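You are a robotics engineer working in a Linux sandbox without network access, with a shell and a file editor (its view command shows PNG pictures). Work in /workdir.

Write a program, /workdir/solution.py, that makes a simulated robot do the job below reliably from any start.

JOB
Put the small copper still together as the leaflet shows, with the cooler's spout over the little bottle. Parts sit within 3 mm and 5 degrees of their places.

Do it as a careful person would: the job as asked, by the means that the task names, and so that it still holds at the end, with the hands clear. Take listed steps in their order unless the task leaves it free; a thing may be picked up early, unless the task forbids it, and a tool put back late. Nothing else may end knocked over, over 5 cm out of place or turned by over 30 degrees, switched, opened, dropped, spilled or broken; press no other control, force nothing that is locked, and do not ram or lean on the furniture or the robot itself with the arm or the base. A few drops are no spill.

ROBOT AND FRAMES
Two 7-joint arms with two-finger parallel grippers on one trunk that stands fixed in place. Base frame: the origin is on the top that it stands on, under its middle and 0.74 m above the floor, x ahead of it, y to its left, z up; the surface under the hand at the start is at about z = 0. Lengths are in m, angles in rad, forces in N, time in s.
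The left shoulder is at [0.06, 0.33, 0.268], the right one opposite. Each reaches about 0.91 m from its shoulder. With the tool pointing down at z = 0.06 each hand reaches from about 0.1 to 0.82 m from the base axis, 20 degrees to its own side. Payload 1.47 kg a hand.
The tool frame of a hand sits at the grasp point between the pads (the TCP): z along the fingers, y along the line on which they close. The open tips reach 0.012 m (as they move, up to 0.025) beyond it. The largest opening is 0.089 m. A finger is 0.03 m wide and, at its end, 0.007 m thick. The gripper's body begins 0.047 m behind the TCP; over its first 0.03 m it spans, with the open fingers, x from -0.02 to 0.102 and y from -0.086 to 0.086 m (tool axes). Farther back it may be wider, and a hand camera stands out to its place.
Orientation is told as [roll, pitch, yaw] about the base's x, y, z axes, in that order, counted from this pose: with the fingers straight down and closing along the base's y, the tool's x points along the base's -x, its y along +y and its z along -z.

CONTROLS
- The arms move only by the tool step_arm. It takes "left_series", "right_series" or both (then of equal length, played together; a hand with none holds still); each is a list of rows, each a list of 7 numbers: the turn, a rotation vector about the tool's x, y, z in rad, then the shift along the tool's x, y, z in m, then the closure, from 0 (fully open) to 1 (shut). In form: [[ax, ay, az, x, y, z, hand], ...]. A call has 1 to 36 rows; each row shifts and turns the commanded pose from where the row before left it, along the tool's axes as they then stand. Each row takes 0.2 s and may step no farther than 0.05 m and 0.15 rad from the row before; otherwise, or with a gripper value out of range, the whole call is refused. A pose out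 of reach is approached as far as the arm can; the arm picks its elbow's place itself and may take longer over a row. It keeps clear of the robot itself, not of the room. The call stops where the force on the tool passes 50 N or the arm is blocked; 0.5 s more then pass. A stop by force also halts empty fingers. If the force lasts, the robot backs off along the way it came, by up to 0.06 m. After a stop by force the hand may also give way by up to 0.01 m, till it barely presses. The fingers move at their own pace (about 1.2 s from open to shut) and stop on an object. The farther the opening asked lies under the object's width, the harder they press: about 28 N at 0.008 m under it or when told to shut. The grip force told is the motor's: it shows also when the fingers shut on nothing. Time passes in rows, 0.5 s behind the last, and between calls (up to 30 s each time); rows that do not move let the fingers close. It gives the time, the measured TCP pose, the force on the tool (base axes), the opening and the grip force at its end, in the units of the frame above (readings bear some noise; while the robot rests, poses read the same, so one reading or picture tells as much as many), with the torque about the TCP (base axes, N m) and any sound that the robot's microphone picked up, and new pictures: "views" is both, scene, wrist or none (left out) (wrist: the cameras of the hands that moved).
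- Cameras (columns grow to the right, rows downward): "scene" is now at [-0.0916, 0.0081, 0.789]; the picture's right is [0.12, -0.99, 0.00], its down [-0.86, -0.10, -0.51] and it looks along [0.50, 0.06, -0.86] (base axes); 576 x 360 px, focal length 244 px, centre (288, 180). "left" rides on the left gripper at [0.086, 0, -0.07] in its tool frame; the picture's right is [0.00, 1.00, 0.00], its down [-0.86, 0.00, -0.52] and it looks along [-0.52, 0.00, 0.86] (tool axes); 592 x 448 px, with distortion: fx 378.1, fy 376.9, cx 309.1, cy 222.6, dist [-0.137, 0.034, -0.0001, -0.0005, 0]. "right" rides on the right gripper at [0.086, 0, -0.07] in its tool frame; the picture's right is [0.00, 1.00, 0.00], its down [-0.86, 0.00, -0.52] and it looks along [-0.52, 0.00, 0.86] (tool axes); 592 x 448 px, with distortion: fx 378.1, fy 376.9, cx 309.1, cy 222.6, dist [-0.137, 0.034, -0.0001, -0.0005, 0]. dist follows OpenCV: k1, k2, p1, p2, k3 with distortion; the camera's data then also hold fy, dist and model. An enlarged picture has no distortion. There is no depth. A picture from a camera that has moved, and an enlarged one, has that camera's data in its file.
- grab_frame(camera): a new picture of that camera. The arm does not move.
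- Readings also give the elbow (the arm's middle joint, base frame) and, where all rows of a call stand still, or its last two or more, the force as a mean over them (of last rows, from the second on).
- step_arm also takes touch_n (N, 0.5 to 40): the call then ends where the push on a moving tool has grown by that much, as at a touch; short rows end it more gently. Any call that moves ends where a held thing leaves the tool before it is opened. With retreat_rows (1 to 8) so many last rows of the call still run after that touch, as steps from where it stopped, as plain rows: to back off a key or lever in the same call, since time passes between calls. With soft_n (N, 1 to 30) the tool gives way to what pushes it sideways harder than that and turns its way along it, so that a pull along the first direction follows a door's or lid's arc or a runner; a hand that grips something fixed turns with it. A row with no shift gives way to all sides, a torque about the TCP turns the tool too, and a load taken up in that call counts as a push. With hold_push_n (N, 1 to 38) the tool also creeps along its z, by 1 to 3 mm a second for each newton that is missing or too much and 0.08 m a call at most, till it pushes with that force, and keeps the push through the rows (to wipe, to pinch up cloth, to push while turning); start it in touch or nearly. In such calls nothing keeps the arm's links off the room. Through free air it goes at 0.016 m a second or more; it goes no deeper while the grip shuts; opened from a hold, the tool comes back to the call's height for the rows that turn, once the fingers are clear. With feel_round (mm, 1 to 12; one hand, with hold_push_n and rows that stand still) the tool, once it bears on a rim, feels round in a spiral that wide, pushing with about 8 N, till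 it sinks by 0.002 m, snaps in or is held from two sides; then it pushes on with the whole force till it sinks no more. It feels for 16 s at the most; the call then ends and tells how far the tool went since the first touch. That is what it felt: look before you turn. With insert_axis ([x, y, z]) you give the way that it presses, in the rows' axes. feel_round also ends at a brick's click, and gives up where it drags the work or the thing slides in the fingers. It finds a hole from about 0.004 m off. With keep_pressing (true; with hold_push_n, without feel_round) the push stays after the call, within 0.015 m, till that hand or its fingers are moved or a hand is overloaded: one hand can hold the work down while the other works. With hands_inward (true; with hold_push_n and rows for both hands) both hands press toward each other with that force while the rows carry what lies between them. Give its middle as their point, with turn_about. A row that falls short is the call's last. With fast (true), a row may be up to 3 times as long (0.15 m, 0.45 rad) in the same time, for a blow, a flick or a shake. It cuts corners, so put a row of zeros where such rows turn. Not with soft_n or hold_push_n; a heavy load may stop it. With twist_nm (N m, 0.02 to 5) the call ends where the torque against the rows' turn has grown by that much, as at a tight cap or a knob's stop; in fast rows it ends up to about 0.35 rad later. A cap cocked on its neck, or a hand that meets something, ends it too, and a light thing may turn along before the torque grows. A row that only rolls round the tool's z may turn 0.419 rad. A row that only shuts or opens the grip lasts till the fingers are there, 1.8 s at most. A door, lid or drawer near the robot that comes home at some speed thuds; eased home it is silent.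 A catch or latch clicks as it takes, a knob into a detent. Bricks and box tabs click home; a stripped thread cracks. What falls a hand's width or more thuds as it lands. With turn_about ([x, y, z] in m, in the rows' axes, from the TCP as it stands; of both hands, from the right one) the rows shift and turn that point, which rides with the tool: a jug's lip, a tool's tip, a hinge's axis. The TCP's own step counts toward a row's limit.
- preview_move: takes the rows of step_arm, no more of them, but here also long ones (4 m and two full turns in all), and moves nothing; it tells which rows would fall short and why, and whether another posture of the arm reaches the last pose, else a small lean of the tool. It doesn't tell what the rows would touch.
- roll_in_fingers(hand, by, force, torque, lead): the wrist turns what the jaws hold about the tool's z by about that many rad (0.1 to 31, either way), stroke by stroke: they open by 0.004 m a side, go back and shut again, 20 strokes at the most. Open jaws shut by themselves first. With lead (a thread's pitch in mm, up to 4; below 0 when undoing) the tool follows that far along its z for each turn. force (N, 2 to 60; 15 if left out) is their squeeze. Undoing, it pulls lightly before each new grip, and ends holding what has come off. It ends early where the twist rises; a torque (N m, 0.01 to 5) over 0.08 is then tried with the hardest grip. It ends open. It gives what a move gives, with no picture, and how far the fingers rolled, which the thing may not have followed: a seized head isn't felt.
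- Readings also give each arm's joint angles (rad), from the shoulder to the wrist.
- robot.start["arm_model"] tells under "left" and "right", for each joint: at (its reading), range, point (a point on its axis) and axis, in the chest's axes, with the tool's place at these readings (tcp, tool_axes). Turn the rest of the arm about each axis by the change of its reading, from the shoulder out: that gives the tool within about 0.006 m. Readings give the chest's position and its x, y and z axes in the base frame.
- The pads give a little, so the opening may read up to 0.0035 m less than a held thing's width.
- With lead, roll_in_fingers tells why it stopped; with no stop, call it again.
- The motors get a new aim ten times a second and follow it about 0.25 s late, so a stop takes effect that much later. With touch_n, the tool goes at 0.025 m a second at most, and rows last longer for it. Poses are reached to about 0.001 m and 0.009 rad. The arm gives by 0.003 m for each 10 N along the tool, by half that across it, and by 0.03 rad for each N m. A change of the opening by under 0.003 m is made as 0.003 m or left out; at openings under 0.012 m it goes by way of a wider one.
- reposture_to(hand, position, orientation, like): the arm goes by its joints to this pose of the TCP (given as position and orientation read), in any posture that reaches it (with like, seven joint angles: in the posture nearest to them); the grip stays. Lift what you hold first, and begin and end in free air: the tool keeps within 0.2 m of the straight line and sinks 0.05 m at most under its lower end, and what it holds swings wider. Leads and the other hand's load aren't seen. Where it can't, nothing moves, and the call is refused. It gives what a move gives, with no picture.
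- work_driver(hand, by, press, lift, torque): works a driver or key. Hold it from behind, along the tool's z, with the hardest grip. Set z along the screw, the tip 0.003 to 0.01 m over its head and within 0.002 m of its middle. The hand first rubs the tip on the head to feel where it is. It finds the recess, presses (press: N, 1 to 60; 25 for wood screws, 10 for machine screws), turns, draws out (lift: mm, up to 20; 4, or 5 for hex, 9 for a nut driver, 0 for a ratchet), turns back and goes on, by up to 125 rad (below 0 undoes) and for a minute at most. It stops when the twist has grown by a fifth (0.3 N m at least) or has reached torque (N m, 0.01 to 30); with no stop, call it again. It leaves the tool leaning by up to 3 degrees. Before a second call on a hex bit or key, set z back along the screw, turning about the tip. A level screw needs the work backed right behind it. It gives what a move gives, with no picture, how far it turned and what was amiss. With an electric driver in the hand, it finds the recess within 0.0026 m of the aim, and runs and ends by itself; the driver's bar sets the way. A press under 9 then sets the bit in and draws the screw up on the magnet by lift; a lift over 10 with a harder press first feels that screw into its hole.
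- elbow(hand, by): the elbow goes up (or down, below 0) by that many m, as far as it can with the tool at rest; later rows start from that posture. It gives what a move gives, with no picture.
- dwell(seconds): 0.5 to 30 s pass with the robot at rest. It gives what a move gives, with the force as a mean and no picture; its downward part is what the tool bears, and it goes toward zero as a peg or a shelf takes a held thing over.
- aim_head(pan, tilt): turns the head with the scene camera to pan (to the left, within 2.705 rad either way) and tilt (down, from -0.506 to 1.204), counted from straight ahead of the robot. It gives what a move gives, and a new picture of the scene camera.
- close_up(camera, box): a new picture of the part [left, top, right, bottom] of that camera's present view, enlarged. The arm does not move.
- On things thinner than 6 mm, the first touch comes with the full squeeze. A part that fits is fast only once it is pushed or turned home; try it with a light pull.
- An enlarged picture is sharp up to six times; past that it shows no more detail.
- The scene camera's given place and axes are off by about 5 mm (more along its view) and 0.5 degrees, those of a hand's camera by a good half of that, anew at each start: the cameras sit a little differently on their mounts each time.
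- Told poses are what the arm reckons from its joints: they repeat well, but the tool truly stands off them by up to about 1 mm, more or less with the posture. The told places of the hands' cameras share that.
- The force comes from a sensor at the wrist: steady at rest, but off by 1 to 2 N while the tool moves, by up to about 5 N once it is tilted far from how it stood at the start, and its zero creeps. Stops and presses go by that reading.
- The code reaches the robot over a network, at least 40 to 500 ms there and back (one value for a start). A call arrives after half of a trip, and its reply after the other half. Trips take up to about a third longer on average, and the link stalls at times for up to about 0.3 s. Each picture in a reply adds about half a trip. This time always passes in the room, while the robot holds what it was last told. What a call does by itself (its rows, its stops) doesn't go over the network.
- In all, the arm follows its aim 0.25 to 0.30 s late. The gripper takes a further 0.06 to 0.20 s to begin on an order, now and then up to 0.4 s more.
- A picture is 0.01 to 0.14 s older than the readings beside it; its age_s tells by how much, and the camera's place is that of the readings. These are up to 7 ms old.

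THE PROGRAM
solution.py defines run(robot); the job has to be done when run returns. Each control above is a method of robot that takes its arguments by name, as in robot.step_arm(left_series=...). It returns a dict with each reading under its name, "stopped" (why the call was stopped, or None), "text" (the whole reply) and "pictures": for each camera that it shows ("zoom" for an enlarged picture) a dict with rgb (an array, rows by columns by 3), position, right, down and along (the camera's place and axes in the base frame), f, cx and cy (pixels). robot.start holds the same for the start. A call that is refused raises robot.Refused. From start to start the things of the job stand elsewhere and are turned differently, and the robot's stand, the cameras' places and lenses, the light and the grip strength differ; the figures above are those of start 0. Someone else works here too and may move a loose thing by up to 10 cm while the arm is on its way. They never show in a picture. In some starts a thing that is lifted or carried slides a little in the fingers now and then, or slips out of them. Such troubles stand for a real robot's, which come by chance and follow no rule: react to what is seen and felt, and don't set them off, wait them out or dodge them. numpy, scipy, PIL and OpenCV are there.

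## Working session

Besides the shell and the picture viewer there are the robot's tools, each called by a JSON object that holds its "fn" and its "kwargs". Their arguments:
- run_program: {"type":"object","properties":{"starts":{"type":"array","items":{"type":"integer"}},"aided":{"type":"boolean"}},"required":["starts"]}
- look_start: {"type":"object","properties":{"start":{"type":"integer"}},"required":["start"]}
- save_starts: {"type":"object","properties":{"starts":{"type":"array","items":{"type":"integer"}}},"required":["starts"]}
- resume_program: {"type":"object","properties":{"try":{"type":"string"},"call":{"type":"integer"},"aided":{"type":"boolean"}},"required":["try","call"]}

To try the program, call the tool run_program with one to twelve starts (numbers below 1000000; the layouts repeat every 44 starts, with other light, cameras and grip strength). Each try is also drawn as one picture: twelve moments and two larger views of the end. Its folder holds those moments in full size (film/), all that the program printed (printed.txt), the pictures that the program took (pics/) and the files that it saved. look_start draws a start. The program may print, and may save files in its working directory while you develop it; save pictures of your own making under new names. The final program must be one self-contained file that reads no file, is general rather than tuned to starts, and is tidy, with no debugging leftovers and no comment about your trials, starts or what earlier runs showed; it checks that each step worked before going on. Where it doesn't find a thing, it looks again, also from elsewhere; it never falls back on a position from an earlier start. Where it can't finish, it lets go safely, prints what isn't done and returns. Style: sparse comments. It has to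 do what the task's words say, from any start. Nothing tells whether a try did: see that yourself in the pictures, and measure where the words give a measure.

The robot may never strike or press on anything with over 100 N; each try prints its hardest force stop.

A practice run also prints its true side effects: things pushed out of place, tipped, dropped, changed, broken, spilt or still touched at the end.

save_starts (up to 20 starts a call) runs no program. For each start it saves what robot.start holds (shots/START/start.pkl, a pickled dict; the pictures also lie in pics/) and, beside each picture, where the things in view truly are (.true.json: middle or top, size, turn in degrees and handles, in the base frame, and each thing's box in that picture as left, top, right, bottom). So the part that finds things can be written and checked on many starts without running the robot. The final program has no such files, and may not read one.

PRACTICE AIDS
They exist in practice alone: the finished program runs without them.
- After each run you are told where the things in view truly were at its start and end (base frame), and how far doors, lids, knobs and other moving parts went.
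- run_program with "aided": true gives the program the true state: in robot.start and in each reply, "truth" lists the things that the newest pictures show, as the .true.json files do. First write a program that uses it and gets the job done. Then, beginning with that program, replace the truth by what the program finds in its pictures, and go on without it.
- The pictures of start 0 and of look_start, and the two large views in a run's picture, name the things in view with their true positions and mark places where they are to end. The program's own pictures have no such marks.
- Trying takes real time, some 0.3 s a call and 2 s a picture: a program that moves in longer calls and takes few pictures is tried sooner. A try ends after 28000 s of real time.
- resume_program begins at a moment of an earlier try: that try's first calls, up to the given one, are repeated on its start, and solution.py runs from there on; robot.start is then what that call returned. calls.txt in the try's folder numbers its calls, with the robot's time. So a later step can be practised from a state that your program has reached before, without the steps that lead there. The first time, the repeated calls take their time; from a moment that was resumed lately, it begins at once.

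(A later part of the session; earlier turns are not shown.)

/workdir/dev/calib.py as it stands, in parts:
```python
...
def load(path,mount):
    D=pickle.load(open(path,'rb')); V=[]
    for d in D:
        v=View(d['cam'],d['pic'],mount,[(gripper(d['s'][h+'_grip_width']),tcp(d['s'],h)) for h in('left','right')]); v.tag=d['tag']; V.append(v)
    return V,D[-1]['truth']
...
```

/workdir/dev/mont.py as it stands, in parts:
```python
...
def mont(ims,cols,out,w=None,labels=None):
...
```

```bash
cd /workdir && cat src/a_geometry.py src/b_models.py src/c_edges.py
```

```text
"""Puts the small copper still together in the order of its leaflet."""
import cv2
import numpy as np
from scipy.spatial.transform import Rotation

MM = 0.001
UP = np.array([0.0, 0.0, 1.0])
DOWNWARD = np.diag([-1.0, 1.0, -1.0])


# ---------------------------------------------------------------- frames

def unit(v):
    v = np.asarray(v, float)
    return v / np.maximum(np.linalg.norm(v, axis=-1, keepdims=True), 1e-12)


def rot(vector):
    return Rotation.from_rotvec(vector).as_matrix()


def rotvec(matrix):
    return Rotation.from_matrix(matrix).as_rotvec()


def frame(position=(0, 0, 0), axes=np.eye(3)):
    position, axes = np.asarray(position, float), np.asarray(axes, float)
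    out = np.zeros(np.broadcast_shapes(position.shape[:-1], axes.shape[:-2]) + (4, 4))
    out[..., :3, :3], out[..., :3, 3], out[..., 3, 3] = axes, position, 1
    return out


def apply(pose, points):
    return np.asarray(points) @ np.swapaxes(pose[..., :3, :3], -1, -2) + (
        pose[:3, 3] if pose.ndim == 2 else pose[..., None, :3, 3])


def inverse(pose):
    back = np.swapaxes(pose[..., :3, :3], -1, -2)
    return frame(-(back @ pose[..., :3, 3:])[..., 0], back)


def shifted(pose, by):
    return frame(pose[..., :3, 3] + by, pose[..., :3, :3])


def spin(angle):
    return frame(axes=rot(np.multiply.outer(angle, UP)))


def swing(a, b):
    """The smallest rotation that takes direction a to direction b."""
    axis = np.cross(a, b)
    sine = np.linalg.norm(axis, axis=-1, keepdims=True)
    axis = np.where(sine < 1e-9, [1.0, 0, 0], unit(axis))
    return rot(axis * np.arctan2(sine, np.sum(a * b, axis=-1, keepdims=True)))


def angle_between(a, b):
    return np.arccos(np.clip(np.sum(unit(a) * unit(b), axis=-1), -1, 1))


def wrap(angle):
    return (angle + np.pi) % (2 * np.pi) - np.pi


def heading(v):
    return np.arctan2(v[..., 1], v[..., 0])


def around(angle):
    return np.stack([np.cos(angle), np.sin(angle), np.zeros_like(angle)], -1)


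def to_polyline(points, corners):
    """Distance of points to each piece of a polyline."""
    start, along = corners[:-1], np.diff(corners, axis=0)
    offset = points[..., None, :] - start
    share = np.clip(np.sum(offset * along, -1) / np.sum(along ** 2, -1), 0, 1)
    return np.linalg.norm(offset - share[..., None] * along, axis=-1)


def spaced(a, b, pitch):
    count = max(1, int(round(np.linalg.norm(b - a) / pitch)))
    return a + np.outer((np.arange(count) + 0.5) / count, b - a)


# ---------------------------------------------------------------- solids
# Each gives its signed distance, and its edges as seen from an eye: points, tangents and outward normals.

class Lathe:
    """Solid of revolution. The outline (r, z in mm) runs counterclockwise; paint has a letter for each piece."""
    CELL = 0.4 * MM

    def __init__(self, outline, paint, at=(0, 0, 0)):
        self.outline = np.array(outline, float) * MM
        self.paint, self.at = paint, np.array(at, float) * MM
        along = unit(np.diff(self.outline, axis=0))
        self.normals = np.stack([along[:, 1], -along[:, 0]], -1)
        self.low = np.array([0, self.outline[:, 1].min() - 8 * MM])
        self.high = self.outline.max(0) + 8 * MM
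        self.field = None
        reach = np.array([self.outline[:, 0].max()] * 2)
        self.bounds = self.at + [[*-reach, self.outline[:, 1].min()], [*reach, self.outline[:, 1].max()]]

    def _cells(self, points):
        if self.field is None:
            grid = np.stack(np.meshgrid(*[np.arange(a, b + 2 * self.CELL, self.CELL)
                                          for a, b in zip(self.low, self.high)], indexing="ij"), -1)
            gaps = to_polyline(grid, self.outline)
            corners = np.round((self.outline - self.low)[:, ::-1] / self.CELL * 16).astype(np.int32)
            inside = cv2.fillPoly(np.zeros(grid.shape[:2], np.uint8), [corners], 1, shift=4)
            self.field = np.where(inside, -1, 1) * gaps.min(-1)
            self.letters = np.array(list(self.paint))[gaps.argmin(-1)]
        p = points - self.at
        r, z = np.hypot(p[..., 0], p[..., 1]), p[..., 2]
        rc, zc = np.minimum(r, self.high[0]), np.clip(z, self.low[1], self.high[1])
        cells = (rc / self.CELL + 0.5).astype(int), ((zc - self.low[1]) / self.CELL + 0.5).astype(int)
        return cells, np.hypot(r - rc, z - zc)

    def distance(self, points):
        cells, beyond = self._cells(points)
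        return self.field[cells] + beyond

    def colour(self, points):
        cells, _ = self._cells(points)
        return self.letters[cells]

    def edges(self, eye, pitch):
        eye = eye - self.at
        span, bearing = max(np.hypot(*eye[:2]), 1e-6), heading(eye)
        ends, normals = self.outline, self.normals
        found = []
        for a, b, (nr, nz) in zip(ends[:-1], ends[1:], normals):
            cosine = (nr * a[0] - nz * (eye[2] - a[1])) / (nr * span) if nr > 1e-3 else 2
            if abs(cosine) < 1 and np.linalg.norm(b - a) > 2.5 * MM:
                rz = spaced(a, b, pitch)
                for side in (-1, 1):
                    out = around(bearing + side * np.arccos(cosine))
                    found.append((rz @ [out, UP], np.tile(unit(b - a) @ [out, UP], (len(rz), 1)),
                                  np.tile(nr * out + nz * UP, (len(rz), 1))))
        closed = ends[0, 0] > 0
        for i in range(0 if closed else 1, len(ends) - 1):
            (r, z), before, after = ends[i], normals[i - 1], normals[i]
            out = around(np.linspace(0, 2 * np.pi, max(8, int(2 * np.pi * r / pitch)), endpoint=False))
            points = r * out + z * UP
            faces = [np.sum((n[0] * out + n[1] * UP) * (eye - points), -1) > 0 for n in (before, after)]
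            crease = before @ after < 0.6 or self.paint[i - 1] != self.paint[i]
            keep = (faces[0] != faces[1]) | (faces[0] & crease)
            mean = unit(before + after)
            found.append((points[keep], np.cross(UP, out[keep]), mean[0] * out[keep] + mean[1] * UP))
        points, tangents, outward = map(np.concatenate, zip(*found))
        return points + self.at, tangents, outward


class Tube:
    def __init__(self, centre_line, radius, paint):
        self.line, self.radius, self.paint = np.array(centre_line, float) * MM, radius * MM, paint
        self.bounds = np.array([self.line.min(0) - self.radius, self.line.max(0) + self.radius])

    def distance(self, points):
        gap = to_polyline(points, self.line).min(-1) - self.radius
        for end, inner in (self.line[:2], self.line[:-3:-1]):
            past = (points - end) @ unit(end - inner)
            near = np.linalg.norm(points - end, axis=-1) < 2 * self.radius
            gap = np.where(near, np.maximum(gap, past), gap)
        return gap

    def colour(self, points):
        return np.full(points.shape[:-1], self.paint)

    def samples(self, pitch):
        runs = [spaced(a, b, pitch) for a, b in zip(self.line[:-1], self.line[1:])]
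        along = np.repeat(unit(np.diff(self.line, axis=0)), [len(r) for r in runs], axis=0)
        return np.concatenate(runs), along

    def edges(self, eye, pitch):
        centres, along = self.samples(pitch)
        side = unit(np.cross(along, eye - centres))
        found = [(centres + s * self.radius * side, along, s * side) for s in (-1, 1)]
        for end, inner in (self.line[:2], self.line[:-3:-1]):
            axis = unit(end - inner)
            count = max(8, int(4 * np.pi * self.radius / pitch))
            out = around(np.linspace(0, 2 * np.pi, count, endpoint=False)) @ swing(UP, axis).T
            out = out[(out @ (eye - end) > 0) | (axis @ (eye - end) > 0)]
            found.append((end + self.radius * out, np.cross(axis, out), unit(out + axis)))
        return tuple(map(np.concatenate, zip(*found)))


class Block:
    """Box between two corners (mm), with round wells (x, y, radius, floor height) sunk from its top."""

    def __init__(self, low, high, paint="w", wells=()):
        self.bounds, self.paint = np.array([low, high], float) * MM, paint
        self.wells = np.array(wells, float).reshape(-1, 4) * MM

    def distance(self, points):
        q = np.abs(points - self.bounds.mean(0)) - np.diff(self.bounds, axis=0)[0] / 2
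        gap = np.linalg.norm(np.maximum(q, 0), axis=-1) + np.minimum(q.max(-1), 0)
        for x, y, radius, floor in self.wells:
            within = radius - np.hypot(points[..., 0] - x, points[..., 1] - y)
            gap = np.maximum(gap, np.minimum(within, points[..., 2] - floor))
        return gap

    def colour(self, points):
        return np.full(points.shape[:-1], self.paint)

    def edges(self, eye, pitch):
        (x0, y0, _), (x1, y1, top) = self.bounds
        ring = np.array([[x0, y0, top], [x1, y0, top], [x1, y1, top], [x0, y1, top], [x0, y0, top]])
        found = []
        for a, b in zip(ring[:-1], ring[1:]):
            points, along = spaced(a, b, 2 * pitch), unit(b - a)
            found.append((points, np.tile(along, (len(points), 1)),
                          np.tile(unit(np.cross(along, UP) + UP), (len(points), 1))))
        for x, y, radius, _ in self.wells:
            rim = min([top] + [w[3] for w in self.wells if w[2] > radius and np.hypot(w[0] - x, w[1] - y) < radius])
            out = around(np.linspace(0, 2 * np.pi, int(2 * np.pi * radius / pitch), endpoint=False))
            found.append(([x, y, rim] + radius * out, np.cross(UP, out), unit(UP - out)))
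        return tuple(map(np.concatenate, zip(*found)))


class Shape:
    def __init__(self, *solids):
        self.solids = solids
        corners = np.concatenate([s.bounds for s in solids])
        self.bounds = np.array([corners.min(0), corners.max(0)])
        self.middle = self.bounds.mean(0)
        self.radius = np.linalg.norm(self.bounds[1] - self.middle)

    def distance(self, points):
        return np.min([s.distance(points) for s in self.solids], axis=0)

    def edges(self, eye, pitch):
        return tuple(map(np.concatenate, zip(*[s.edges(eye, pitch) for s in self.solids])))

    def blocks(self, points, eye):
        """Which of the points this shape hides from the eye."""
        hidden = np.zeros(len(points), bool)
        rays = eye - points
        rays[np.abs(rays) < 1e-9] = 1e-9
        for solid in self.solids:
            cuts = (solid.bounds[:, None] - points) / rays
            enter, leave = np.maximum(cuts.min(0).max(-1), 0), np.minimum(cuts.max(0).min(-1), 1)
            cross = np.flatnonzero((enter < leave) & ~hidden)
            if len(cross):
                steps = np.linspace(enter[cross], leave[cross], 40 if isinstance(solid, Lathe) else 20)
                hidden[cross] = solid.distance(points[cross] + steps[..., None] * rays[cross]).min(0) < -0.1 * MM
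        return hidden


# ---------------------------------------------------------------- the kit (mm)
# Paints: c copper, b brass, k black, u blue, v lavender, w wood or anything else.

BOARD_TOP, PLATE_TOP = 12, 34
FIRE_WELL, BOTTLE_WELL, CUP = (4.6, 59.9), (-36.3, -70.1), (21.9, -70.1)

# The stand's frame lies on the table under its middle, with x along its short side, from the bottle to the cup.
STAND = Shape(
    Block((-61.8, -114.8, BOARD_TOP), (61.8, 114.8, PLATE_TOP),
          wells=[(*FIRE_WELL, 29.5, 24), (*FIRE_WELL, 18.1, 18), (*BOTTLE_WELL, 14.5, 22)]),
    Lathe([(0, 34), (20, 34), (20, 39), (11.5, 47), (15, 80), (11.5, 104), (18, 112), (18, 119), (31.9, 119),
           (31.9, 131.8), (29.8, 131.8), (28.5, 121), (0, 121)], "wwwwwwwbbbbb", (*CUP, 0)))
BOARD = Shape(Block((-115, -360, 0), (135, 360, BOARD_TOP)))
HOLDER = Shape(Block((69, -331, BOARD_TOP), (102, -171, 42.5)),
               Lathe([(0, 42), (10, 42), (10, 64), (0, 64)], "www", (85, -184, 0)))


def bend(centre, radius, start, end, plane):
    angles = np.radians(np.linspace(start, end, 6))
    return list(np.array(centre) + radius * np.stack([np.cos(angles), np.sin(angles)], -1) @ np.array(plane))


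class Part:
    """grips lists the round stretches (radius, from, to) along the part's z that the fingers can hold."""

    def __init__(self, name, grips, *solids):
        self.name, self.grips = name, np.array(grips, float) * MM
        self.shape, self.body = Shape(*solids), solids[0]
        self.round = len(solids) == 1


XZ = [(1, 0, 0), (0, 0, 1)]
BURNER = Part("burner", [(4.8, 28.5, 36.3), (17.3, 2, 22)], Lathe(
    [(0, 0), (15.5, 0), (17.3, 2), (17.3, 22), (9, 28.3), (4.8, 28.3), (4.8, 36.3), (2.1, 36.3), (1.6, 43.3),
     (0, 43.3)], "bbbbbbbww"))
DRUM = Part("drum", [(28.7, 2, 55)], Lathe(
    [(25.7, 0), (27.2, 0), (28.7, 2), (28.7, 55.3), (26.5, 55.3), (25.7, 53), (25.7, 0)], "kkkkkk"))
BOILER = Part("boiler", [(26.4, 62.5, 84)], Lathe(
    [(0, 0), (23.3, 0), (24.8, 2), (24.8, 6.5), (32.5, 6.5), (41, 16.5), (44.3, 28.5), (46.2, 28.5), (46.2, 33),
     (44.5, 33), (43.5, 44.5), (35, 56), (26.4, 62), (26.4, 84), (24.5, 84), (23.5, 81), (23.5, 62), (0, 62)],
    "ccccccbbbcccccccc"))
COLUMN = Part("column", [(26.4, 11, 52)], Lathe(
    [(0, 0), (21, 0), (22.5, 2), (22.5, 11), (26.4, 11), (26.4, 36), (26.4, 52), (24.5, 52), (23.5, 49),
     (23.5, 38), (20, 38), (0, 38)], "bbbbbcccccv"))
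HEAD = Part("head", [(9, 58.5, 74), (28.9, 19, 33)], Lathe(
    [(0, 0), (21, 0), (22.5, 2), (22.5, 11), (26.4, 11), (28.9, 20.5), (28.9, 32), (23, 45.5), (9, 58), (9, 74),
     (7, 74), (5.7, 71), (5.7, 60), (0, 60)], "ccccccccbbbbc"))
BOTTLE = Part("bottle", [(13.7, 2, 40), (8, 50, 60)], Lathe(
    [(0, 0), (12, 0), (13.7, 2), (13.7, 40), (8, 50), (8, 60), (6, 60), (6, 48), (0, 48)], "uuuuuuuu"))
COOLER = Part("cooler", [(27, 2, 81), (9, 82, 96)], Lathe(
    [(0, 0), (25.3, 0), (27, 2), (27, 81), (9, 81), (9, 96), (7, 96), (5.7, 93), (5.7, 82), (0, 82)], "ccccbbbbc"),
    Tube([(26, 0, 25), *bend((48.3, 0, 13.5), 10, 87, 0, XZ), (58.3, 0, 2)], 2.7, "b"))
# The pipe's z runs along its handle toward the short leg, and its legs point along x.
PIPE = Part("pipe", [(9, -22, 22)], Lathe([(0, -23), (9, -23), (9, 23), (0, 23)], "www"),
            Tube([(89, 0, -66), *bend((22, 0, -44), 22, 270, 180, XZ), *bend((22, 0, 44), 22, 180, 90, XZ),
                  (50, 0, 66)], 4.5, "c"))
PARTS = (BURNER, DRUM, BOILER, COLUMN, HEAD, BOTTLE, COOLER, PIPE)


def fingertip(width):
    """How far the tips reach beyond the TCP at an opening."""
    return np.sqrt(0.055 ** 2 - (0.0355 - (0.089 - width) / 2) ** 2) - 0.030


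def gripper(width):
    half, tip = width / 2 / MM, fingertip(width) / MM
    blocks = [Block((-30, -54, -160), (30, 54, -45))]
    for side in (-1, 1):
        for x, inner, outer, back, front in ((17, -0.5, 9, 48, -1), (11, 5, 15, 48, 7), (17, -3, 22, 75, 42),
                                             (14, 10, 50, 100, 55)):
            y = sorted((side * (half + inner), side * (half + outer)))
            blocks.append(Block((-x, y[0], tip - back), (x, y[1], tip - front)))
    return Shape(*blocks)


# ---------------------------------------------------------------- pictures and edge fitting

class View:
    """An undistorted picture, with the camera's pose and the things known to stand in front of it."""

    def __init__(self, camera, picture, mount, masks=()):
        self.camera, self.mount, self.masks = camera, mount, list(masks)
        self.rgb = np.asarray(picture["rgb"], np.float32)
        self.told = frame(picture["position"], Rotation.from_matrix(
            np.array([picture["right"], picture["down"], picture["along"]]).T).as_matrix())
        self.f, self.centre = picture["f"], np.array([picture["cx"], picture["cy"]]) - 0.5
        self.size = np.array(self.rgb.shape[1::-1])
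        self.cache = {}

    @property
    def pose(self):
        return self.told @ self.mount[self.camera]

    @property
    def eye(self):
        return self.pose[:3, 3]

    def pixels(self, local):
        return self.centre + self.f * local[..., :2] / np.maximum(local[..., 2:], 1e-3)

    def project(self, points):
        return self.pixels(apply(inverse(self.pose), points))

    def contains(self, pixels, margin=0):
        return np.all((pixels >= margin) & (pixels <= self.size - 1 - margin), -1)

    def on_plane(self, pixels, height):
        rays = np.concatenate([(pixels - self.centre) / self.f, np.ones_like(pixels[..., :1])], -1) @ self.pose[:3, :3].T
        return self.eye + rays * (height - self.eye[2]) / np.minimum(rays[..., 2:], -1e-3)

    def smooth(self, sigma):
        if sigma not in self.cache:
            self.cache[sigma] = cv2.GaussianBlur(self.rgb, (0, 0), sigma)
        return self.cache[sigma]

    def hidden(self, points, others=()):
        out = np.zeros(len(points), bool)
        for shape, pose in self.masks + list(others):
            back = inverse(pose)
            out |= shape.blocks(apply(back, points), apply(back, self.eye))
        return out


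def nudge(x):
    return frame(x[:3], rot(x[3:6]))


def visible_edges(view, shape, pose, others, count):
    """Points on a shape's edges that a view shows, with their tangents, in the shape's frame."""
    eye = apply(inverse(pose), view.eye)
    points, tangents, outward = shape.edges(eye, min(shape.radius, 0.15) * 12 / count)
    keep = view.contains(view.project(apply(pose, points)), 4)
    points, tangents, lifted = points[keep], tangents[keep], (points + 0.7 * MM * outward)[keep]
    keep = ~shape.blocks(lifted, eye)
    keep[keep] = ~view.hidden(apply(pose, lifted[keep]), others)
    return points[keep], tangents[keep]


def edge_profiles(view, pixels, normals, step, half):
    """How strongly the colour changes across each edge point, at 2 * half + 1 offsets along its normal."""
    offsets = np.arange(-half - 1, half + 2) * step
    image = view.smooth(0.7 if step < 1.5 else 1.2 if step < 3 else 2.0)
    line = pixels[:, None] + offsets[:, None] * normals[:, None]
    strips = []
    for side in (-1.5, 0, 1.5):
        at = (line + side * step * normals[:, None, ::-1] * [1, -1]).astype(np.float32)
        strips.append(cv2.remap(image, at[..., 0], at[..., 1], cv2.INTER_LINEAR, borderMode=cv2.BORDER_REPLICATE))
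    mean = np.mean(strips, axis=0)
    across = np.linalg.norm(mean[:, 2:] - mean[:, :-2], axis=-1)
    lengthwise = np.linalg.norm(strips[2] - strips[0], axis=-1)[:, 1:-1]
    level = np.linalg.norm(mean[:, 1:-1], axis=-1)
    return np.maximum(across - 0.5 * lengthwise, 0) / (4 + 0.06 * level)


def align(sights, spread, reaches, prior=None, start=None, count=300):
    """Adjusts parameters until modelled edges lie on edges in the pictures.

    sights(x) lists (view, shape, pose, other things in the way) for parameters x. spread is how far each may be off,
    reaches how far (m) each round searches, and prior pulls them to zero. Returns x and the share of edges found.
    """
    spread = np.asarray(spread, float)
    x = np.zeros(len(spread)) if start is None else np.array(start, float)
    pull = 1 / np.asarray(10 * spread if prior is None else prior, float)
    random = np.random.default_rng(0)
    half, support = 12, 0.0
    for reach in reaches:
        trials = [sights(x + 0.02 * d) for d in np.diag(spread)]
        jacobians, profiles, steps = [], [], []
        for i, (view, shape, pose, others) in enumerate(sights(x)):
            points, tangents = visible_edges(view, shape, pose, others, count)
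            if len(points) < 5:
                continue
            world = apply(pose, points)
            pixels = view.project(world)
            normals = unit(view.project(apply(pose, points + 1e-4 * tangents)) - pixels)[:, ::-1] * [1, -1]
            step = max(0.5, reach * view.f / np.linalg.norm(world - view.eye, axis=-1).mean() / half)
            moved = [trial[i][0].project(apply(trial[i][2], points)) - pixels for trial in trials]
            jacobians.append(np.sum(np.array(moved) * normals, -1).T / (0.02 * spread) / step)
            profiles.append(edge_profiles(view, pixels, normals, step, half))
            steps.append(np.full(len(points), step))
        if sum(map(len, steps)) < 20:
            return x, 0.0
        jacobian, profile, step = map(np.concatenate, (jacobians, profiles, steps))
        padded = np.pad(profile, ((0, 0), (1, 1)), constant_values=np.inf)
        before, after = padded[:, :-2], padded[:, 2:]
        peak = (profile > before) & (profile >= after)
        strength = np.where(peak, profile ** 2 / (profile ** 2 + 1), 0)
        with np.errstate(invalid="ignore", divide="ignore"):
            place = np.arange(-half, half + 1) + np.where(peak, (after - before) / (4 * profile - 2 * before - 2 * after), 0)
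        change = np.zeros(len(x))
        if reach > 1.5 * MM:
            change = consensus(strength, jacobian, spread * reach / reaches[0], x, pull, random)
        for width in (2.0, 1.5, 1.0, 1.0, 1.0):
            error = place - (jacobian @ change)[:, None]
            weight = strength * np.exp(-0.5 * (error / width) ** 2)
            weight /= weight.sum(1, keepdims=True) + 0.15
            trust = weight.sum(1) * 0.1 / width ** 2
            normal = jacobian.T @ (trust[:, None] * jacobian) + np.diag(pull ** 2)
            change += np.linalg.solve(normal, jacobian.T @ (np.sum(weight * error, 1) * 0.1 / width ** 2)
                                      - pull ** 2 * (x + change))
        x += change
        error = (place - (jacobian @ change)[:, None]) * step[:, None]
        support = np.mean(np.max(strength * np.exp(-0.5 * (error / 1.2) ** 2), 1))
    return x, support


def consensus(strength, jacobian, spread, x, pull, random):
    """The change of parameters that most edge points agree on, by narrowing random search."""
    half = strength.shape[1] // 2
    chosen = random.permutation(len(strength))[:500]
    strength, jacobian = strength[chosen].astype(np.float32), jacobian[chosen]
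    mean, scatter = np.zeros(len(x)), np.diag(spread ** 2)
    for width in (2.0, 1.6, 1.3, 1.0, 1.0):
        table = np.pad(cv2.GaussianBlur(strength, (9, 1), width), ((0, 0), (1, 1)))
        changes = random.multivariate_normal(mean, scatter, 600, method="cholesky")
        changes[0] = mean
        cells = np.clip(np.rint(changes @ jacobian.T).astype(int) + half + 1, 0, 2 * half + 2)
        score = table[np.arange(len(table)), cells].mean(1) * width - 0.002 * np.sum(((x + changes) * pull) ** 2, 1)
        best = changes[np.argsort(-score)[:25]]
        mean, scatter = best[:6].mean(0), 0.8 * np.atleast_2d(np.cov(best.T)) + 0.1 * scatter
    return mean


def fit_pose(shape, pose, views, spread, reaches, others=(), prior=None, pivot=None):
    """Refines a pose from views. spread (3 shifts, 3 turns) is in the axes of pivot, the shape's middle by default."""
    pivot = frame(apply(pose, shape.middle)) if pivot is None else pivot
    spread = np.asarray(spread, float)
    free = np.diag(spread)[spread > 0] > 0
    within = inverse(pivot) @ pose

    def placed(x):
        return pivot @ nudge(x @ free) @ within

    x, support = align(lambda x: [(view, shape, placed(x), others) for view in views], free @ spread, reaches,
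                       None if prior is None else free @ np.asarray(prior, float))
    return placed(x), support
```

```bash
cd /workdir && cat dev/base0.py dev/calib.py dev/colours.py dev/refine.py dev/mont.py; cat solution.py
```

```text
import numpy as np, pickle, json
from scipy.spatial.transform import Rotation as Rot
R0=np.diag([-1.,1,-1])
CAMP=np.array([0.086,0,-0.07]); CAMR=np.array([[0,1,0],[-0.8561,0,-0.5168],[-0.5168,0,0.8561]]).T
def ori(yaw=0,pitch=0,roll=0):
    return Rot.from_euler('xyz',[roll,pitch,yaw]).as_matrix()@R0
def rows(p,R,p1,R1,g,v=0.045,w=0.14):
    rv=Rot.from_matrix(R.T@R1).as_rotvec()
    n=int(max(np.linalg.norm(p1-p)/v,np.linalg.norm(rv)/w))+1
    out=[]
    for i in range(n):
        out.append([*(rv/n),*(R.T@(p1-p)/n),g])
        R=R@Rot.from_rotvec(rv/n).as_matrix()
    return [[float(x) for x in r] for r in out]
class B:
    def __init__(s,robot):
        s.r=robot; s.s=robot.start; s.g={'left':0,'right':0}; s.T={}; s.upd(s.s); s.log=[]
        s.cmd={h:s.pose(h) for h in s.g}
    def upd(s,r):
        if 'left_position' in r: s.s=r
        for t in r.get('truth') or []: s.T[t['name']]=t
        return r
    def pose(s,h):
        return np.array(s.s[h+'_position']), Rot.from_euler('xyz',s.s[h+'_orientation']).as_matrix()@R0
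    def mv(s,h,p1,R1=None,views='none',v=0.045,settle=2,**kw):
        p,R=s.cmd[h]
        R1=R if R1 is None else R1
        p1=np.array(p1,float)
        rs=rows(p,R,p1,R1,s.g[h],v)+[[0,0,0,0,0,0,s.g[h]]]*settle
        while rs:
            r=s.upd(s.r.step_arm(**{h+'_series':rs[:36]},views=views if len(rs)<=36 else 'none',**kw)); rs=rs[36:]
            if r['stopped']: break
        s.cmd[h]=(p1,R1)
        q,Q=s.pose(h)
        err=np.linalg.norm(q-p1); ae=Rot.from_matrix(Q.T@R1).magnitude()
        if r['stopped'] or err>0.004 or ae>0.03: s.cmd[h]=(q,Q)
        print(h,p1.round(4),'got',q,'err %.4f %.3f'%(err,ae),'F',r[h+'_wrist_force'],r[h+'_torque'],'w',r[h+'_grip_width'],r['stopped'] or '')
        return r
    def grip(s,h,c):
        s.g[h]=c
        r=s.upd(s.r.step_arm(**{h+'_series':[[0,0,0,0,0,0,c]]}))
        print(h,'grip',c,r[h+'_grip_width'],r[h+'_finger_force'],r[h+'_wrist_force'],r['stopped'] or '')
        return r
    def look(s,h,t,d,yaw,pitch,rad=None,tag=''):
        R=ori(yaw,pitch); t=np.array(t,float)
        c=t-d*(R@CAMR[:,2]); s.mv(h,c-R@CAMP,R)
        if rad: return s.zoom(h,t,rad,tag)
    def zoom(s,h,t,rad,tag=''):
        p,R=s.pose(h); x=(R@CAMR).T@(np.array(t)-p-R@CAMP)
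        u=309+378*x[0]/x[2]; v=222.6+377*x[1]/x[2]; k=378*rad/x[2]
        box=[max(0,u-k*1.32),max(0,v-k),min(592,u+k*1.32),min(448,v+k)]
        r=s.upd(s.r.close_up(camera=h,box=[int(b) for b in box]))
        s.log.append(dict(tag=tag,hand=h,pose=s.pose(h),pic=r['pictures']['zoom'],truth=dict(s.T),width=s.s[h+'_grip_width']))
        pickle.dump(s.log,open('log.pkl','wb'))
        return r
import sys,pickle,time,copy; sys.path.insert(0,'dev')
from sol import *
import sol
from mont import mont
def tcp(s,h): return frame(s[h+'_position'],Rotation.from_euler('xyz',s[h+'_orientation']).as_matrix()@DOWNWARD)
def load(path,mount):
    D=pickle.load(open(path,'rb')); V=[]
    for d in D:
        v=View(d['cam'],d['pic'],mount,[(gripper(d['s'][h+'_grip_width']),tcp(d['s'],h)) for h in('left','right')]); v.tag=d['tag']; V.append(v)
    return V,D[-1]['truth']
def draw(v,items,others=(),scale=1):
    im=v.rgb[:,:,::-1].astype(np.uint8).copy()
    if scale!=1: im=cv2.resize(im,None,fx=scale,fy=scale,interpolation=cv2.INTER_CUBIC)
    for sh,pose in items:
        p,_=visible_edges(v,sh,pose,[o for o in list(items)+list(others) if o[0] is not sh],300)
        for u in (v.project(apply(pose,p))+0.5)*scale-0.5: cv2.circle(im,tuple(int(x) for x in u*16),int(12*min(scale,1.5)),(0,255,0),-1,cv2.LINE_AA,4)
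    return im
def calib(V,S0,shapes):
    cams=['left','right','scene']
    def sights(x):
        m={c:nudge(x[4+6*i:]) for i,c in enumerate(cams)}
        P=S0@frame(x[:3],rot(UP*x[3])); out=[]
        for v in V:
            w=copy.copy(v); w.mount=m
            for sh in shapes: out.append((w,sh,P,[(o,P) for o in (sol.STAND,sol.HOLDER) if o is not sh]))
        return out
    sp=np.array([2*MM,2*MM,.3*MM,.005]+([2*MM]*3+[.004]*3)*2+[4*MM]*3+[.007]*3)
    pr=np.array([.05,.05,.3*MM,.1]+([3*MM]*3+[.006]*3)*2+[6*MM]*3+[.01]*3)
    x,s=align(sights,sp,[.012,.006,.003,.0015,.001],pr)
    for i,c in enumerate(cams): V[0].mount[c]=nudge(x[4+6*i:])
    return S0@frame(x[:3],rot(UP*x[3])),x,s
if __name__=='__main__':
    np.set_printoptions(precision=2,suppress=True,linewidth=150)
    for st in (0,19,34):
        mount={c:np.eye(4) for c in('left','right','scene')}
        V,T=load(f'runs/009_start{st}/data.pkl',mount)
        S0=frame(np.array(T['still stand']['centre'])*[1,1,0])
        t=time.time(); P,x,s=calib(V,S0,[STAND,BOARD]); print(st,time.time()-t,s,x[:4]*1e3,'\n',x[4:].reshape(3,6)*1e3)
    mont([draw(V[i],[(STAND,P),(BOARD,P),(HOLDER,P)]) for i in (1,5,7,10,13,16)],3,'/tmp/a.png',592)
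import sys; sys.path.insert(0,'dev')
from calib import *
NAMES={'spirit burner':BURNER,'fire drum':DRUM,'copper boiler':BOILER,'brass lavender column':COLUMN,'copper onion head':HEAD,'little bottle':BOTTLE,'copper cooler':COOLER}
def true_pose(part,t):
    R=rot(UP*np.radians(t['yaw']-90)) if part is COOLER else np.eye(3)
    return frame(np.array(t['centre'])-R@part.shape.middle,R)
def render(v,shape,pose):
    c=apply(pose,shape.middle); u=v.project(c); k=int(shape.radius*v.f/np.linalg.norm(c-v.eye)*1.2)
    g=np.stack(np.meshgrid(np.arange(-k,k+1)+int(u[0]),np.arange(-k,k+1)+int(u[1])),-1).reshape(-1,2); g=g[v.contains(g)]
    if not len(g): return g,np.array([],str),np.zeros((0,3))
    d=unit(np.c_[(g-v.centre)/v.f,np.ones(len(g))]@v.pose[:3,:3].T@pose[:3,:3]); e=apply(inverse(pose),v.eye)
    t=np.full(len(g),np.linalg.norm(c-v.eye)-shape.radius)
    for i in range(40): t+=np.clip(shape.distance(e+t[:,None]*d),0,.01)*.9
    p=e+t[:,None]*d; hit=shape.distance(p)<.5*MM
    D=np.array([s.distance(p) for s in shape.solids]); C=np.array([s.colour(p) for s in shape.solids])[D.argmin(0),np.arange(len(p))]
    return g[hit],C[hit],apply(pose,p[hit])
if __name__=='__main__':
  ims=[];plots=[]
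  for st in (0,19,34):
    mount={c:np.eye(4) for c in('left','right','scene')}
    V,T=load(f'runs/009_start{st}/data.pkl',mount)
    P,x,s=calib(V,frame(np.array(T['still stand']['centre'])*[1,1,0]),[STAND,BOARD])
    for v in (V[1],V[8],V[15]):
        g=np.stack(np.meshgrid(np.arange(-.1,.13,.01),np.arange(-.35,.35,.01),[.012]),-1).reshape(-1,3); u=v.project(apply(P,g)); u=u[v.contains(u)].astype(int)
        ref=np.median(v.rgb[u[:,1],u[:,0]],0); print(st,v.camera,ref,np.median(v.rgb.reshape(-1,3),0))
        L=np.log((v.smooth(.7)+8)/(ref+8))
        a=L[...,0]-L[...,1]; b=L[...,2]-L[...,1]; c=L[...,0]
        ims+=[np.clip(np.dstack([128+b*130,128+c*80,128+a*250]),0,255).astype(np.uint8)]
  mont(ims,3,'/tmp/a.png',520)
import sys; sys.path.insert(0,'dev')
from calib import *
def refine(make,par,obs,free=None,rounds=6,psig=1.0,vsig=(0.6*MM,0.0015),sig={}):
    """obs: list of [view,pose,others]; each gets own small pose freedom"""
    names=[k for k in par if free is None or k in free]; par=dict(par); p0=dict(par)
    dx=[np.zeros(6) for _ in obs]
    for rd in range(rounds):
        sh=make(par); pert=[make({**par,k:par[k]+1e-3}) for k in names]
        H=np.diag([1/sig.get(k,psig)**2 for k in names]); g=-H@np.array([par[k]-p0[k] for k in names]); back=[]; sup=[]
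        for i,(v,pose0,others) in enumerate(obs):
            C=pose0@frame(sh.middle); Ci=frame(-sh.middle)
            pose=C@nudge(dx[i])@Ci
            eye=apply(inverse(pose),v.eye); pitch=min(sh.radius,.15)*12/400
            P,Tn,O=sh.edges(eye,pitch); Q=[s.edges(eye,pitch)[0] for s in pert]
            if any(len(q)!=len(P) for q in Q): back.append(None); continue
            keep=v.contains(v.project(apply(pose,P)),4)&~sh.blocks(P+.7*MM*O,eye)&~v.hidden(apply(pose,P+.7*MM*O),others)
            if keep.sum()<20: back.append(None); continue
            P,Tn=P[keep],Tn[keep]; W=apply(pose,P); px=v.project(W)
            n=unit(v.project(apply(pose,P+1e-4*Tn))-px)[:,::-1]*[1,-1]
            mmpx=v.f/np.linalg.norm(W-v.eye,axis=-1).mean()*MM
            step=max(.5,mmpx*(1.5 if rd<rounds//2 else .8)/6); half=8
            pr=edge_profiles(v,px,n,step,half); pad=np.pad(pr,((0,0),(1,1)),constant_values=np.inf); b,a=pad[:,:-2],pad[:,2:]
            pk=(pr>b)&(pr>=a); st=np.where(pk,pr**2/(pr**2+1),0)
            with np.errstate(all='ignore'): pl=np.arange(-half,half+1)+np.where(pk,(a-b)/(4*pr-2*b-2*a),0)
            w=st*np.exp(-.5*(pl/(3 if rd<rounds-2 else 2))**2); w/=w.sum(1,keepdims=True)+.15
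            tr=w.sum(1); e=(w*pl).sum(1)*step; sup.append(np.mean(np.max(st*np.exp(-.5*(pl*step/1.2)**2),1)))
            A=np.array([((v.project(apply(pose,q[keep]))-px)*n).sum(1)/1e-3 for q in Q]).T
            B=np.array([((v.project(apply(C@nudge(dx[i]+d)@Ci,P))-px)*n).sum(1)/1e-5 for d in np.eye(6)*1e-5]).T
            k=0.1/step**2/4; pv=1/np.array([vsig[0]]*3+[vsig[1]]*3)**2
            Hbb=k*B.T@(tr[:,None]*B)+np.diag(pv); Hab=k*A.T@(tr[:,None]*B); gb=k*B.T@e-pv*dx[i]
            K=np.linalg.inv(Hbb)
            H+=k*A.T@(tr[:,None]*A)-Hab@K@Hab.T; g+=k*A.T@e-Hab@K@gb; back.append((K,Hab,gb))
        d=np.linalg.solve(H,g)
        for k,x in zip(names,d): par[k]+=x
        for i,b in enumerate(back):
            if b: dx[i]=dx[i]+b[0]@(b[2]-b[1].T@d)
    sd=np.sqrt(np.diag(np.linalg.inv(H)))
    print('support %.3f'%np.mean(sup),' '.join('%s=%.2f(%.2f)'%(k,par[k],s) for k,s in zip(names,sd)))
    return par,dx
if __name__=='__main__':
    np.set_printoptions(precision=2,suppress=True,linewidth=150)
    def stand(p):
        return Shape(Block((-p['hx'],-p['hy'],12),(p['hx'],p['hy'],p['top']),wells=[(p['fx'],p['fy'],p['fr'],p['f1']),(p['fx'],p['fy'],p['fr2'],p['f1']-6),(p['bx'],p['by'],p['br'],20)]),
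          Lathe([(0,32),(20,32),(20,39),(11.5,47),(15,80),(11.5,104),(18,112),(18,p['cb']),(p['co'],p['cb']),(p['co'],p['ct']),(p['ci'],p['ct']),(p['cj'],p['cf']),(0,p['cf'])],"wwwwwwwbbbbb",(p['cx'],p['cy'],0)))
    def board(p): return Shape(Block((p['x0'],p['y0'],0),(p['x1'],p['y1'],p['z'])))
    ps=dict(hx=62,hy=115,top=32,fx=5,fy=62.5,fr=30,f1=22,fr2=18.5,bx=-36,by=-70,br=15,cb=119,co=32.2,ct=132,ci=30,cj=28.2,cf=122,cx=22,cy=-71)
    pb=dict(x0=-115,x1=135,y0=-360,y1=360,z=12); ph=dict(x0=70,x1=100,y0=-330,y1=-170,z=44)
    for it in range(4):
        obs=[]; sol.STAND=stand(ps)
        for st in (0,19,34):
            mount={c:np.eye(4) for c in('left','right','scene')}
            V,T=load(f'runs/009_start{st}/data.pkl',mount)
            P,x,s=calib(V,frame(np.array(T['still stand']['centre'])*[1,1,0]),[sol.STAND,board(pb)]); print(st,round(s,3),x[:4]*1e3)
            obs+=[[v,P,[]] for v in V]
        ps,dx=refine(stand,ps,obs,sig=dict(ct=.1,hx=.1,hy=.1))
        pb,_=refine(board,pb,obs,sig=dict(z=.1)); ph,_=refine(board,ph,obs)
    print(np.array(dx)[:17,:3].T*1e3)
import cv2,numpy as np,pickle,sys
def mont(ims,cols,out,w=None,labels=None):
    o=[]
    w=w or ims[0].shape[1]; h=int(w*ims[0].shape[0]/ims[0].shape[1])
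    for i,im in enumerate(ims):
        s=min(w/im.shape[1],h/im.shape[0]); im=cv2.resize(im,None,fx=s,fy=s,interpolation=cv2.INTER_AREA)[:h,:w]
        c=np.zeros((h,w,3),np.uint8); c[:im.shape[0],:im.shape[1]]=im
        cv2.putText(c,str(labels[i] if labels else i),(3,16),0,0.5,(0,255,0),1); o.append(c)
    while len(o)%cols: o.append(np.zeros_like(o[0]))
    cv2.imwrite(out,np.vstack([np.hstack(o[i:i+cols]) for i in range(0,len(o),cols)]))
import numpy as np, pickle, json
from scipy.spatial.transform import Rotation as Rot
R0=np.diag([-1.,1,-1])
CAMP=np.array([0.086,0,-0.07]); CAMR=np.array([[0,1,0],[-0.8561,0,-0.5168],[-0.5168,0,0.8561]]).T
def ori(yaw=0,pitch=0,roll=0):
    return Rot.from_euler('xyz',[roll,pitch,yaw]).as_matrix()@R0
def rows(p,R,p1,R1,g,v=0.045,w=0.14):
    rv=Rot.from_matrix(R.T@R1).as_rotvec()
    n=int(max(np.linalg.norm(p1-p)/v,np.linalg.norm(rv)/w))+1
    out=[]
    for i in range(n):
        out.append([*(rv/n),*(R.T@(p1-p)/n),g])
        R=R@Rot.from_rotvec(rv/n).as_matrix()
    return [[float(x) for x in r] for r in out]
class B:
    def __init__(s,robot):
        s.r=robot; s.s=robot.start; s.g={'left':0,'right':0}; s.T={}; s.upd(s.s); s.log=[]
        s.cmd={h:s.pose(h) for h in s.g}
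    def upd(s,r):
        if 'left_position' in r: s.s=r
        for t in r.get('truth') or []: s.T[t['name']]=t
        return r
    def pose(s,h):
        return np.array(s.s[h+'_position']), Rot.from_euler('xyz',s.s[h+'_orientation']).as_matrix()@R0
    def mv(s,h,p1,R1=None,views='none',v=0.045,settle=2,**kw):
        p,R=s.cmd[h]
        R1=R if R1 is None else R1
        p1=np.array(p1,float)
        rs=rows(p,R,p1,R1,s.g[h],v)+[[0,0,0,0,0,0,s.g[h]]]*settle
        while rs:
            r=s.upd(s.r.step_arm(**{h+'_series':rs[:36]},views=views if len(rs)<=36 else 'none',**kw)); rs=rs[36:]
            if r['stopped']: break
        s.cmd[h]=(p1,R1)
        q,Q=s.pose(h)
        err=np.linalg.norm(q-p1); ae=Rot.from_matrix(Q.T@R1).magnitude()
        if r['stopped'] or err>0.004 or ae>0.03: s.cmd[h]=(q,Q)
        print(h,p1.round(4),'got',q,'err %.4f %.3f'%(err,ae),'F',r[h+'_wrist_force'],r[h+'_torque'],'w',r[h+'_grip_width'],r['stopped'] or '')
        return r
    def grip(s,h,c):
        s.g[h]=c
        r=s.upd(s.r.step_arm(**{h+'_series':[[0,0,0,0,0,0,c]]}))
        print(h,'grip',c,r[h+'_grip_width'],r[h+'_finger_force'],r[h+'_wrist_force'],r['stopped'] or '')
        return r
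    def look(s,h,t,d,yaw,pitch,rad=None,tag=''):
        R=ori(yaw,pitch); t=np.array(t,float)
        c=t-d*(R@CAMR[:,2]); s.mv(h,c-R@CAMP,R)
        if rad: return s.zoom(h,t,rad,tag)
    def zoom(s,h,t,rad,tag=''):
        p,R=s.pose(h); x=(R@CAMR).T@(np.array(t)-p-R@CAMP)
        u=309+378*x[0]/x[2]; v=222.6+377*x[1]/x[2]; k=378*rad/x[2]
        box=[max(0,u-k*1.32),max(0,v-k),min(592,u+k*1.32),min(448,v+k)]
        r=s.upd(s.r.close_up(camera=h,box=[int(b) for b in box]))
        s.log.append(dict(tag=tag,hand=h,pose=s.pose(h),pic=r['pictures']['zoom'],truth=dict(s.T),width=s.s[h+'_grip_width']))
        pickle.dump(s.log,open('log.pkl','wb'))
        return r
import time,io,contextlib
def run(robot):
    with contextlib.redirect_stdout(open('log.txt','w')): work(robot)
def work(robot):
    b=B(robot); out=[]
    def shot(cam,box,tag):
        r=b.upd(robot.close_up(camera=cam,box=[int(x) for x in box]))
        out.append(dict(cam=cam,tag=tag,pic=r['pictures']['zoom'],s={k:v for k,v in b.s.items() if k not in('pictures','truth','text')},truth=dict(b.T)))
    def turn(h,p,yaw,pitch=0):
        b.mv(h,p,ori(yaw,pitch),settle=0)
    turn('left',[0.28,0.55,0.40],1.5); turn('right',[0.28,-0.55,0.40],-1.5)
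    r=b.upd(robot.aim_head(pan=0.0,tilt=1.05))
    f=r['pictures']['scene']['f']/244
    shot('scene',[288-160*f,180-100*f,288+160*f,180+100*f],'tile')
    shot('scene',[288-110*f,180-65*f,288+90*f,180+60*f],'tile')
    S=np.array(b.T['still stand']['centre']); S[2]=0.05
    for h,sg in (('left',1),('right',-1)):
        def look(t,d,yaw,pitch,tag,zoom=None,wide=True):
            R=ori(yaw,pitch); c=np.array(t)-d*(R@CAMR[:,2]); b.mv(h,c-R@CAMP,R,settle=1)
            if wide: shot(h,[0,0,592,448],tag)
            if zoom:
                k=378*zoom/d; shot(h,[309-k*1.32,222-k,309+k*1.32,222+k],tag+'z')
        look([0.3,0.3*sg+0.05,0],0.52,1.57*sg,0.25,'survey')
        look(S,0.42,3.0*sg,0.25,'cal',0.13)
        look(S,0.42,1.57*sg,0.25,'cal',0.13)
        look(S,0.42,0.0,0.25,'cal',0.13)
        for n in (['spirit burner','fire drum','copper boiler','brass lavender column'] if sg>0 else ['copper onion head','little bottle','copper cooler','swan neck pipe']):
            c=np.array(b.T[n]['centre']); az=np.arctan2(c[1]-0.33*sg,c[0]-0.06); rad=max(b.T[n]['size'])*0.75
            if np.hypot(c[1]-0.33*sg,c[0]-0.06)<0.2: continue
            look(c,0.27,az+1.2*sg,0.0,'part:'+n+':',rad,False)
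            look(c,0.27,az+2.6*sg,0.1,'part:'+n+':',rad,False)
        turn(h,[0.28,0.55*sg,0.40],1.5*sg)
    pickle.dump(out,open('data.pkl','wb'))
```

View /workdir/start0/pics/000_scene.png

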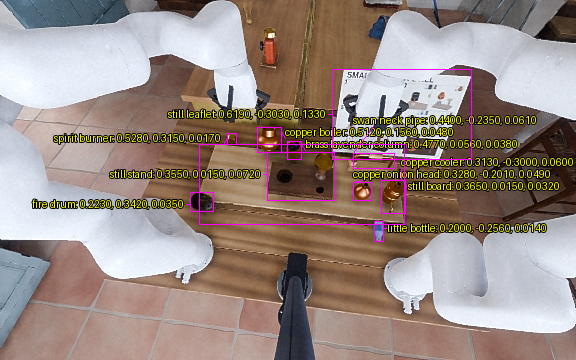

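```bash
cd /workdir && cat > /tmp/v1.py <<'E'
import sys; sys.path.insert(0,'dev')
from calib import *
st=int(sys.argv[1])
D=pickle.load(open(f'runs/010_start{st}/data.pkl','rb'))
print([ (i,d['cam'],d['tag']) for i,d in enumerate(D)])
ims=[d['pic']['rgb'][:,:,::-1] for d in D if d['tag'] in('tile','survey','cal')]
mont(ims,3,'/tmp/a.png',560)
ims=[d['pic']['rgb'][:,:,::-1] for d in D if d['tag'].startswith('part')]
mont(ims,4,'/tmp/b.png',400)
print(D[0]['pic']['rgb'].shape,D[2]['pic']['rgb'].shape,D[4]['pic']['rgb'].shape)
E
python3 /tmp/v1.py 1
```

```text
[(0, 'scene', 'tile'), (1, 'scene', 'tile'), (2, 'left', 'survey'), (3, 'left', 'cal'), (4, 'left', 'calz'), (5, 'left', 'cal'), (6, 'left', 'calz'), (7, 'left', 'cal'), (8, 'left', 'calz'), (9, 'left', 'part:spirit burner:z'), (10, 'left', 'part:spirit burner:z'), (11, 'left', 'part:fire drum:z'), (12, 'left', 'part:fire drum:z'), (13, 'left', 'part:copper boiler:z'), (14, 'left', 'part:copper boiler:z'), (15, 'left', 'part:brass lavender column:z'), (16, 'left', 'part:brass lavender column:z'), (17, 'right', 'survey'), (18, 'right', 'cal'), (19, 'right', 'calz'), (20, 'right', 'cal'), (21, 'right', 'calz'), (22, 'right', 'cal'), (23, 'right', 'calz'), (24, 'right', 'part:copper cooler:z'), (25, 'right', 'part:copper cooler:z'), (26, 'right', 'part:swan neck pipe:z'), (27, 'right', 'part:swan neck pipe:z')]
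(360, 576, 3) (450, 592, 3) (450, 592, 3)
```

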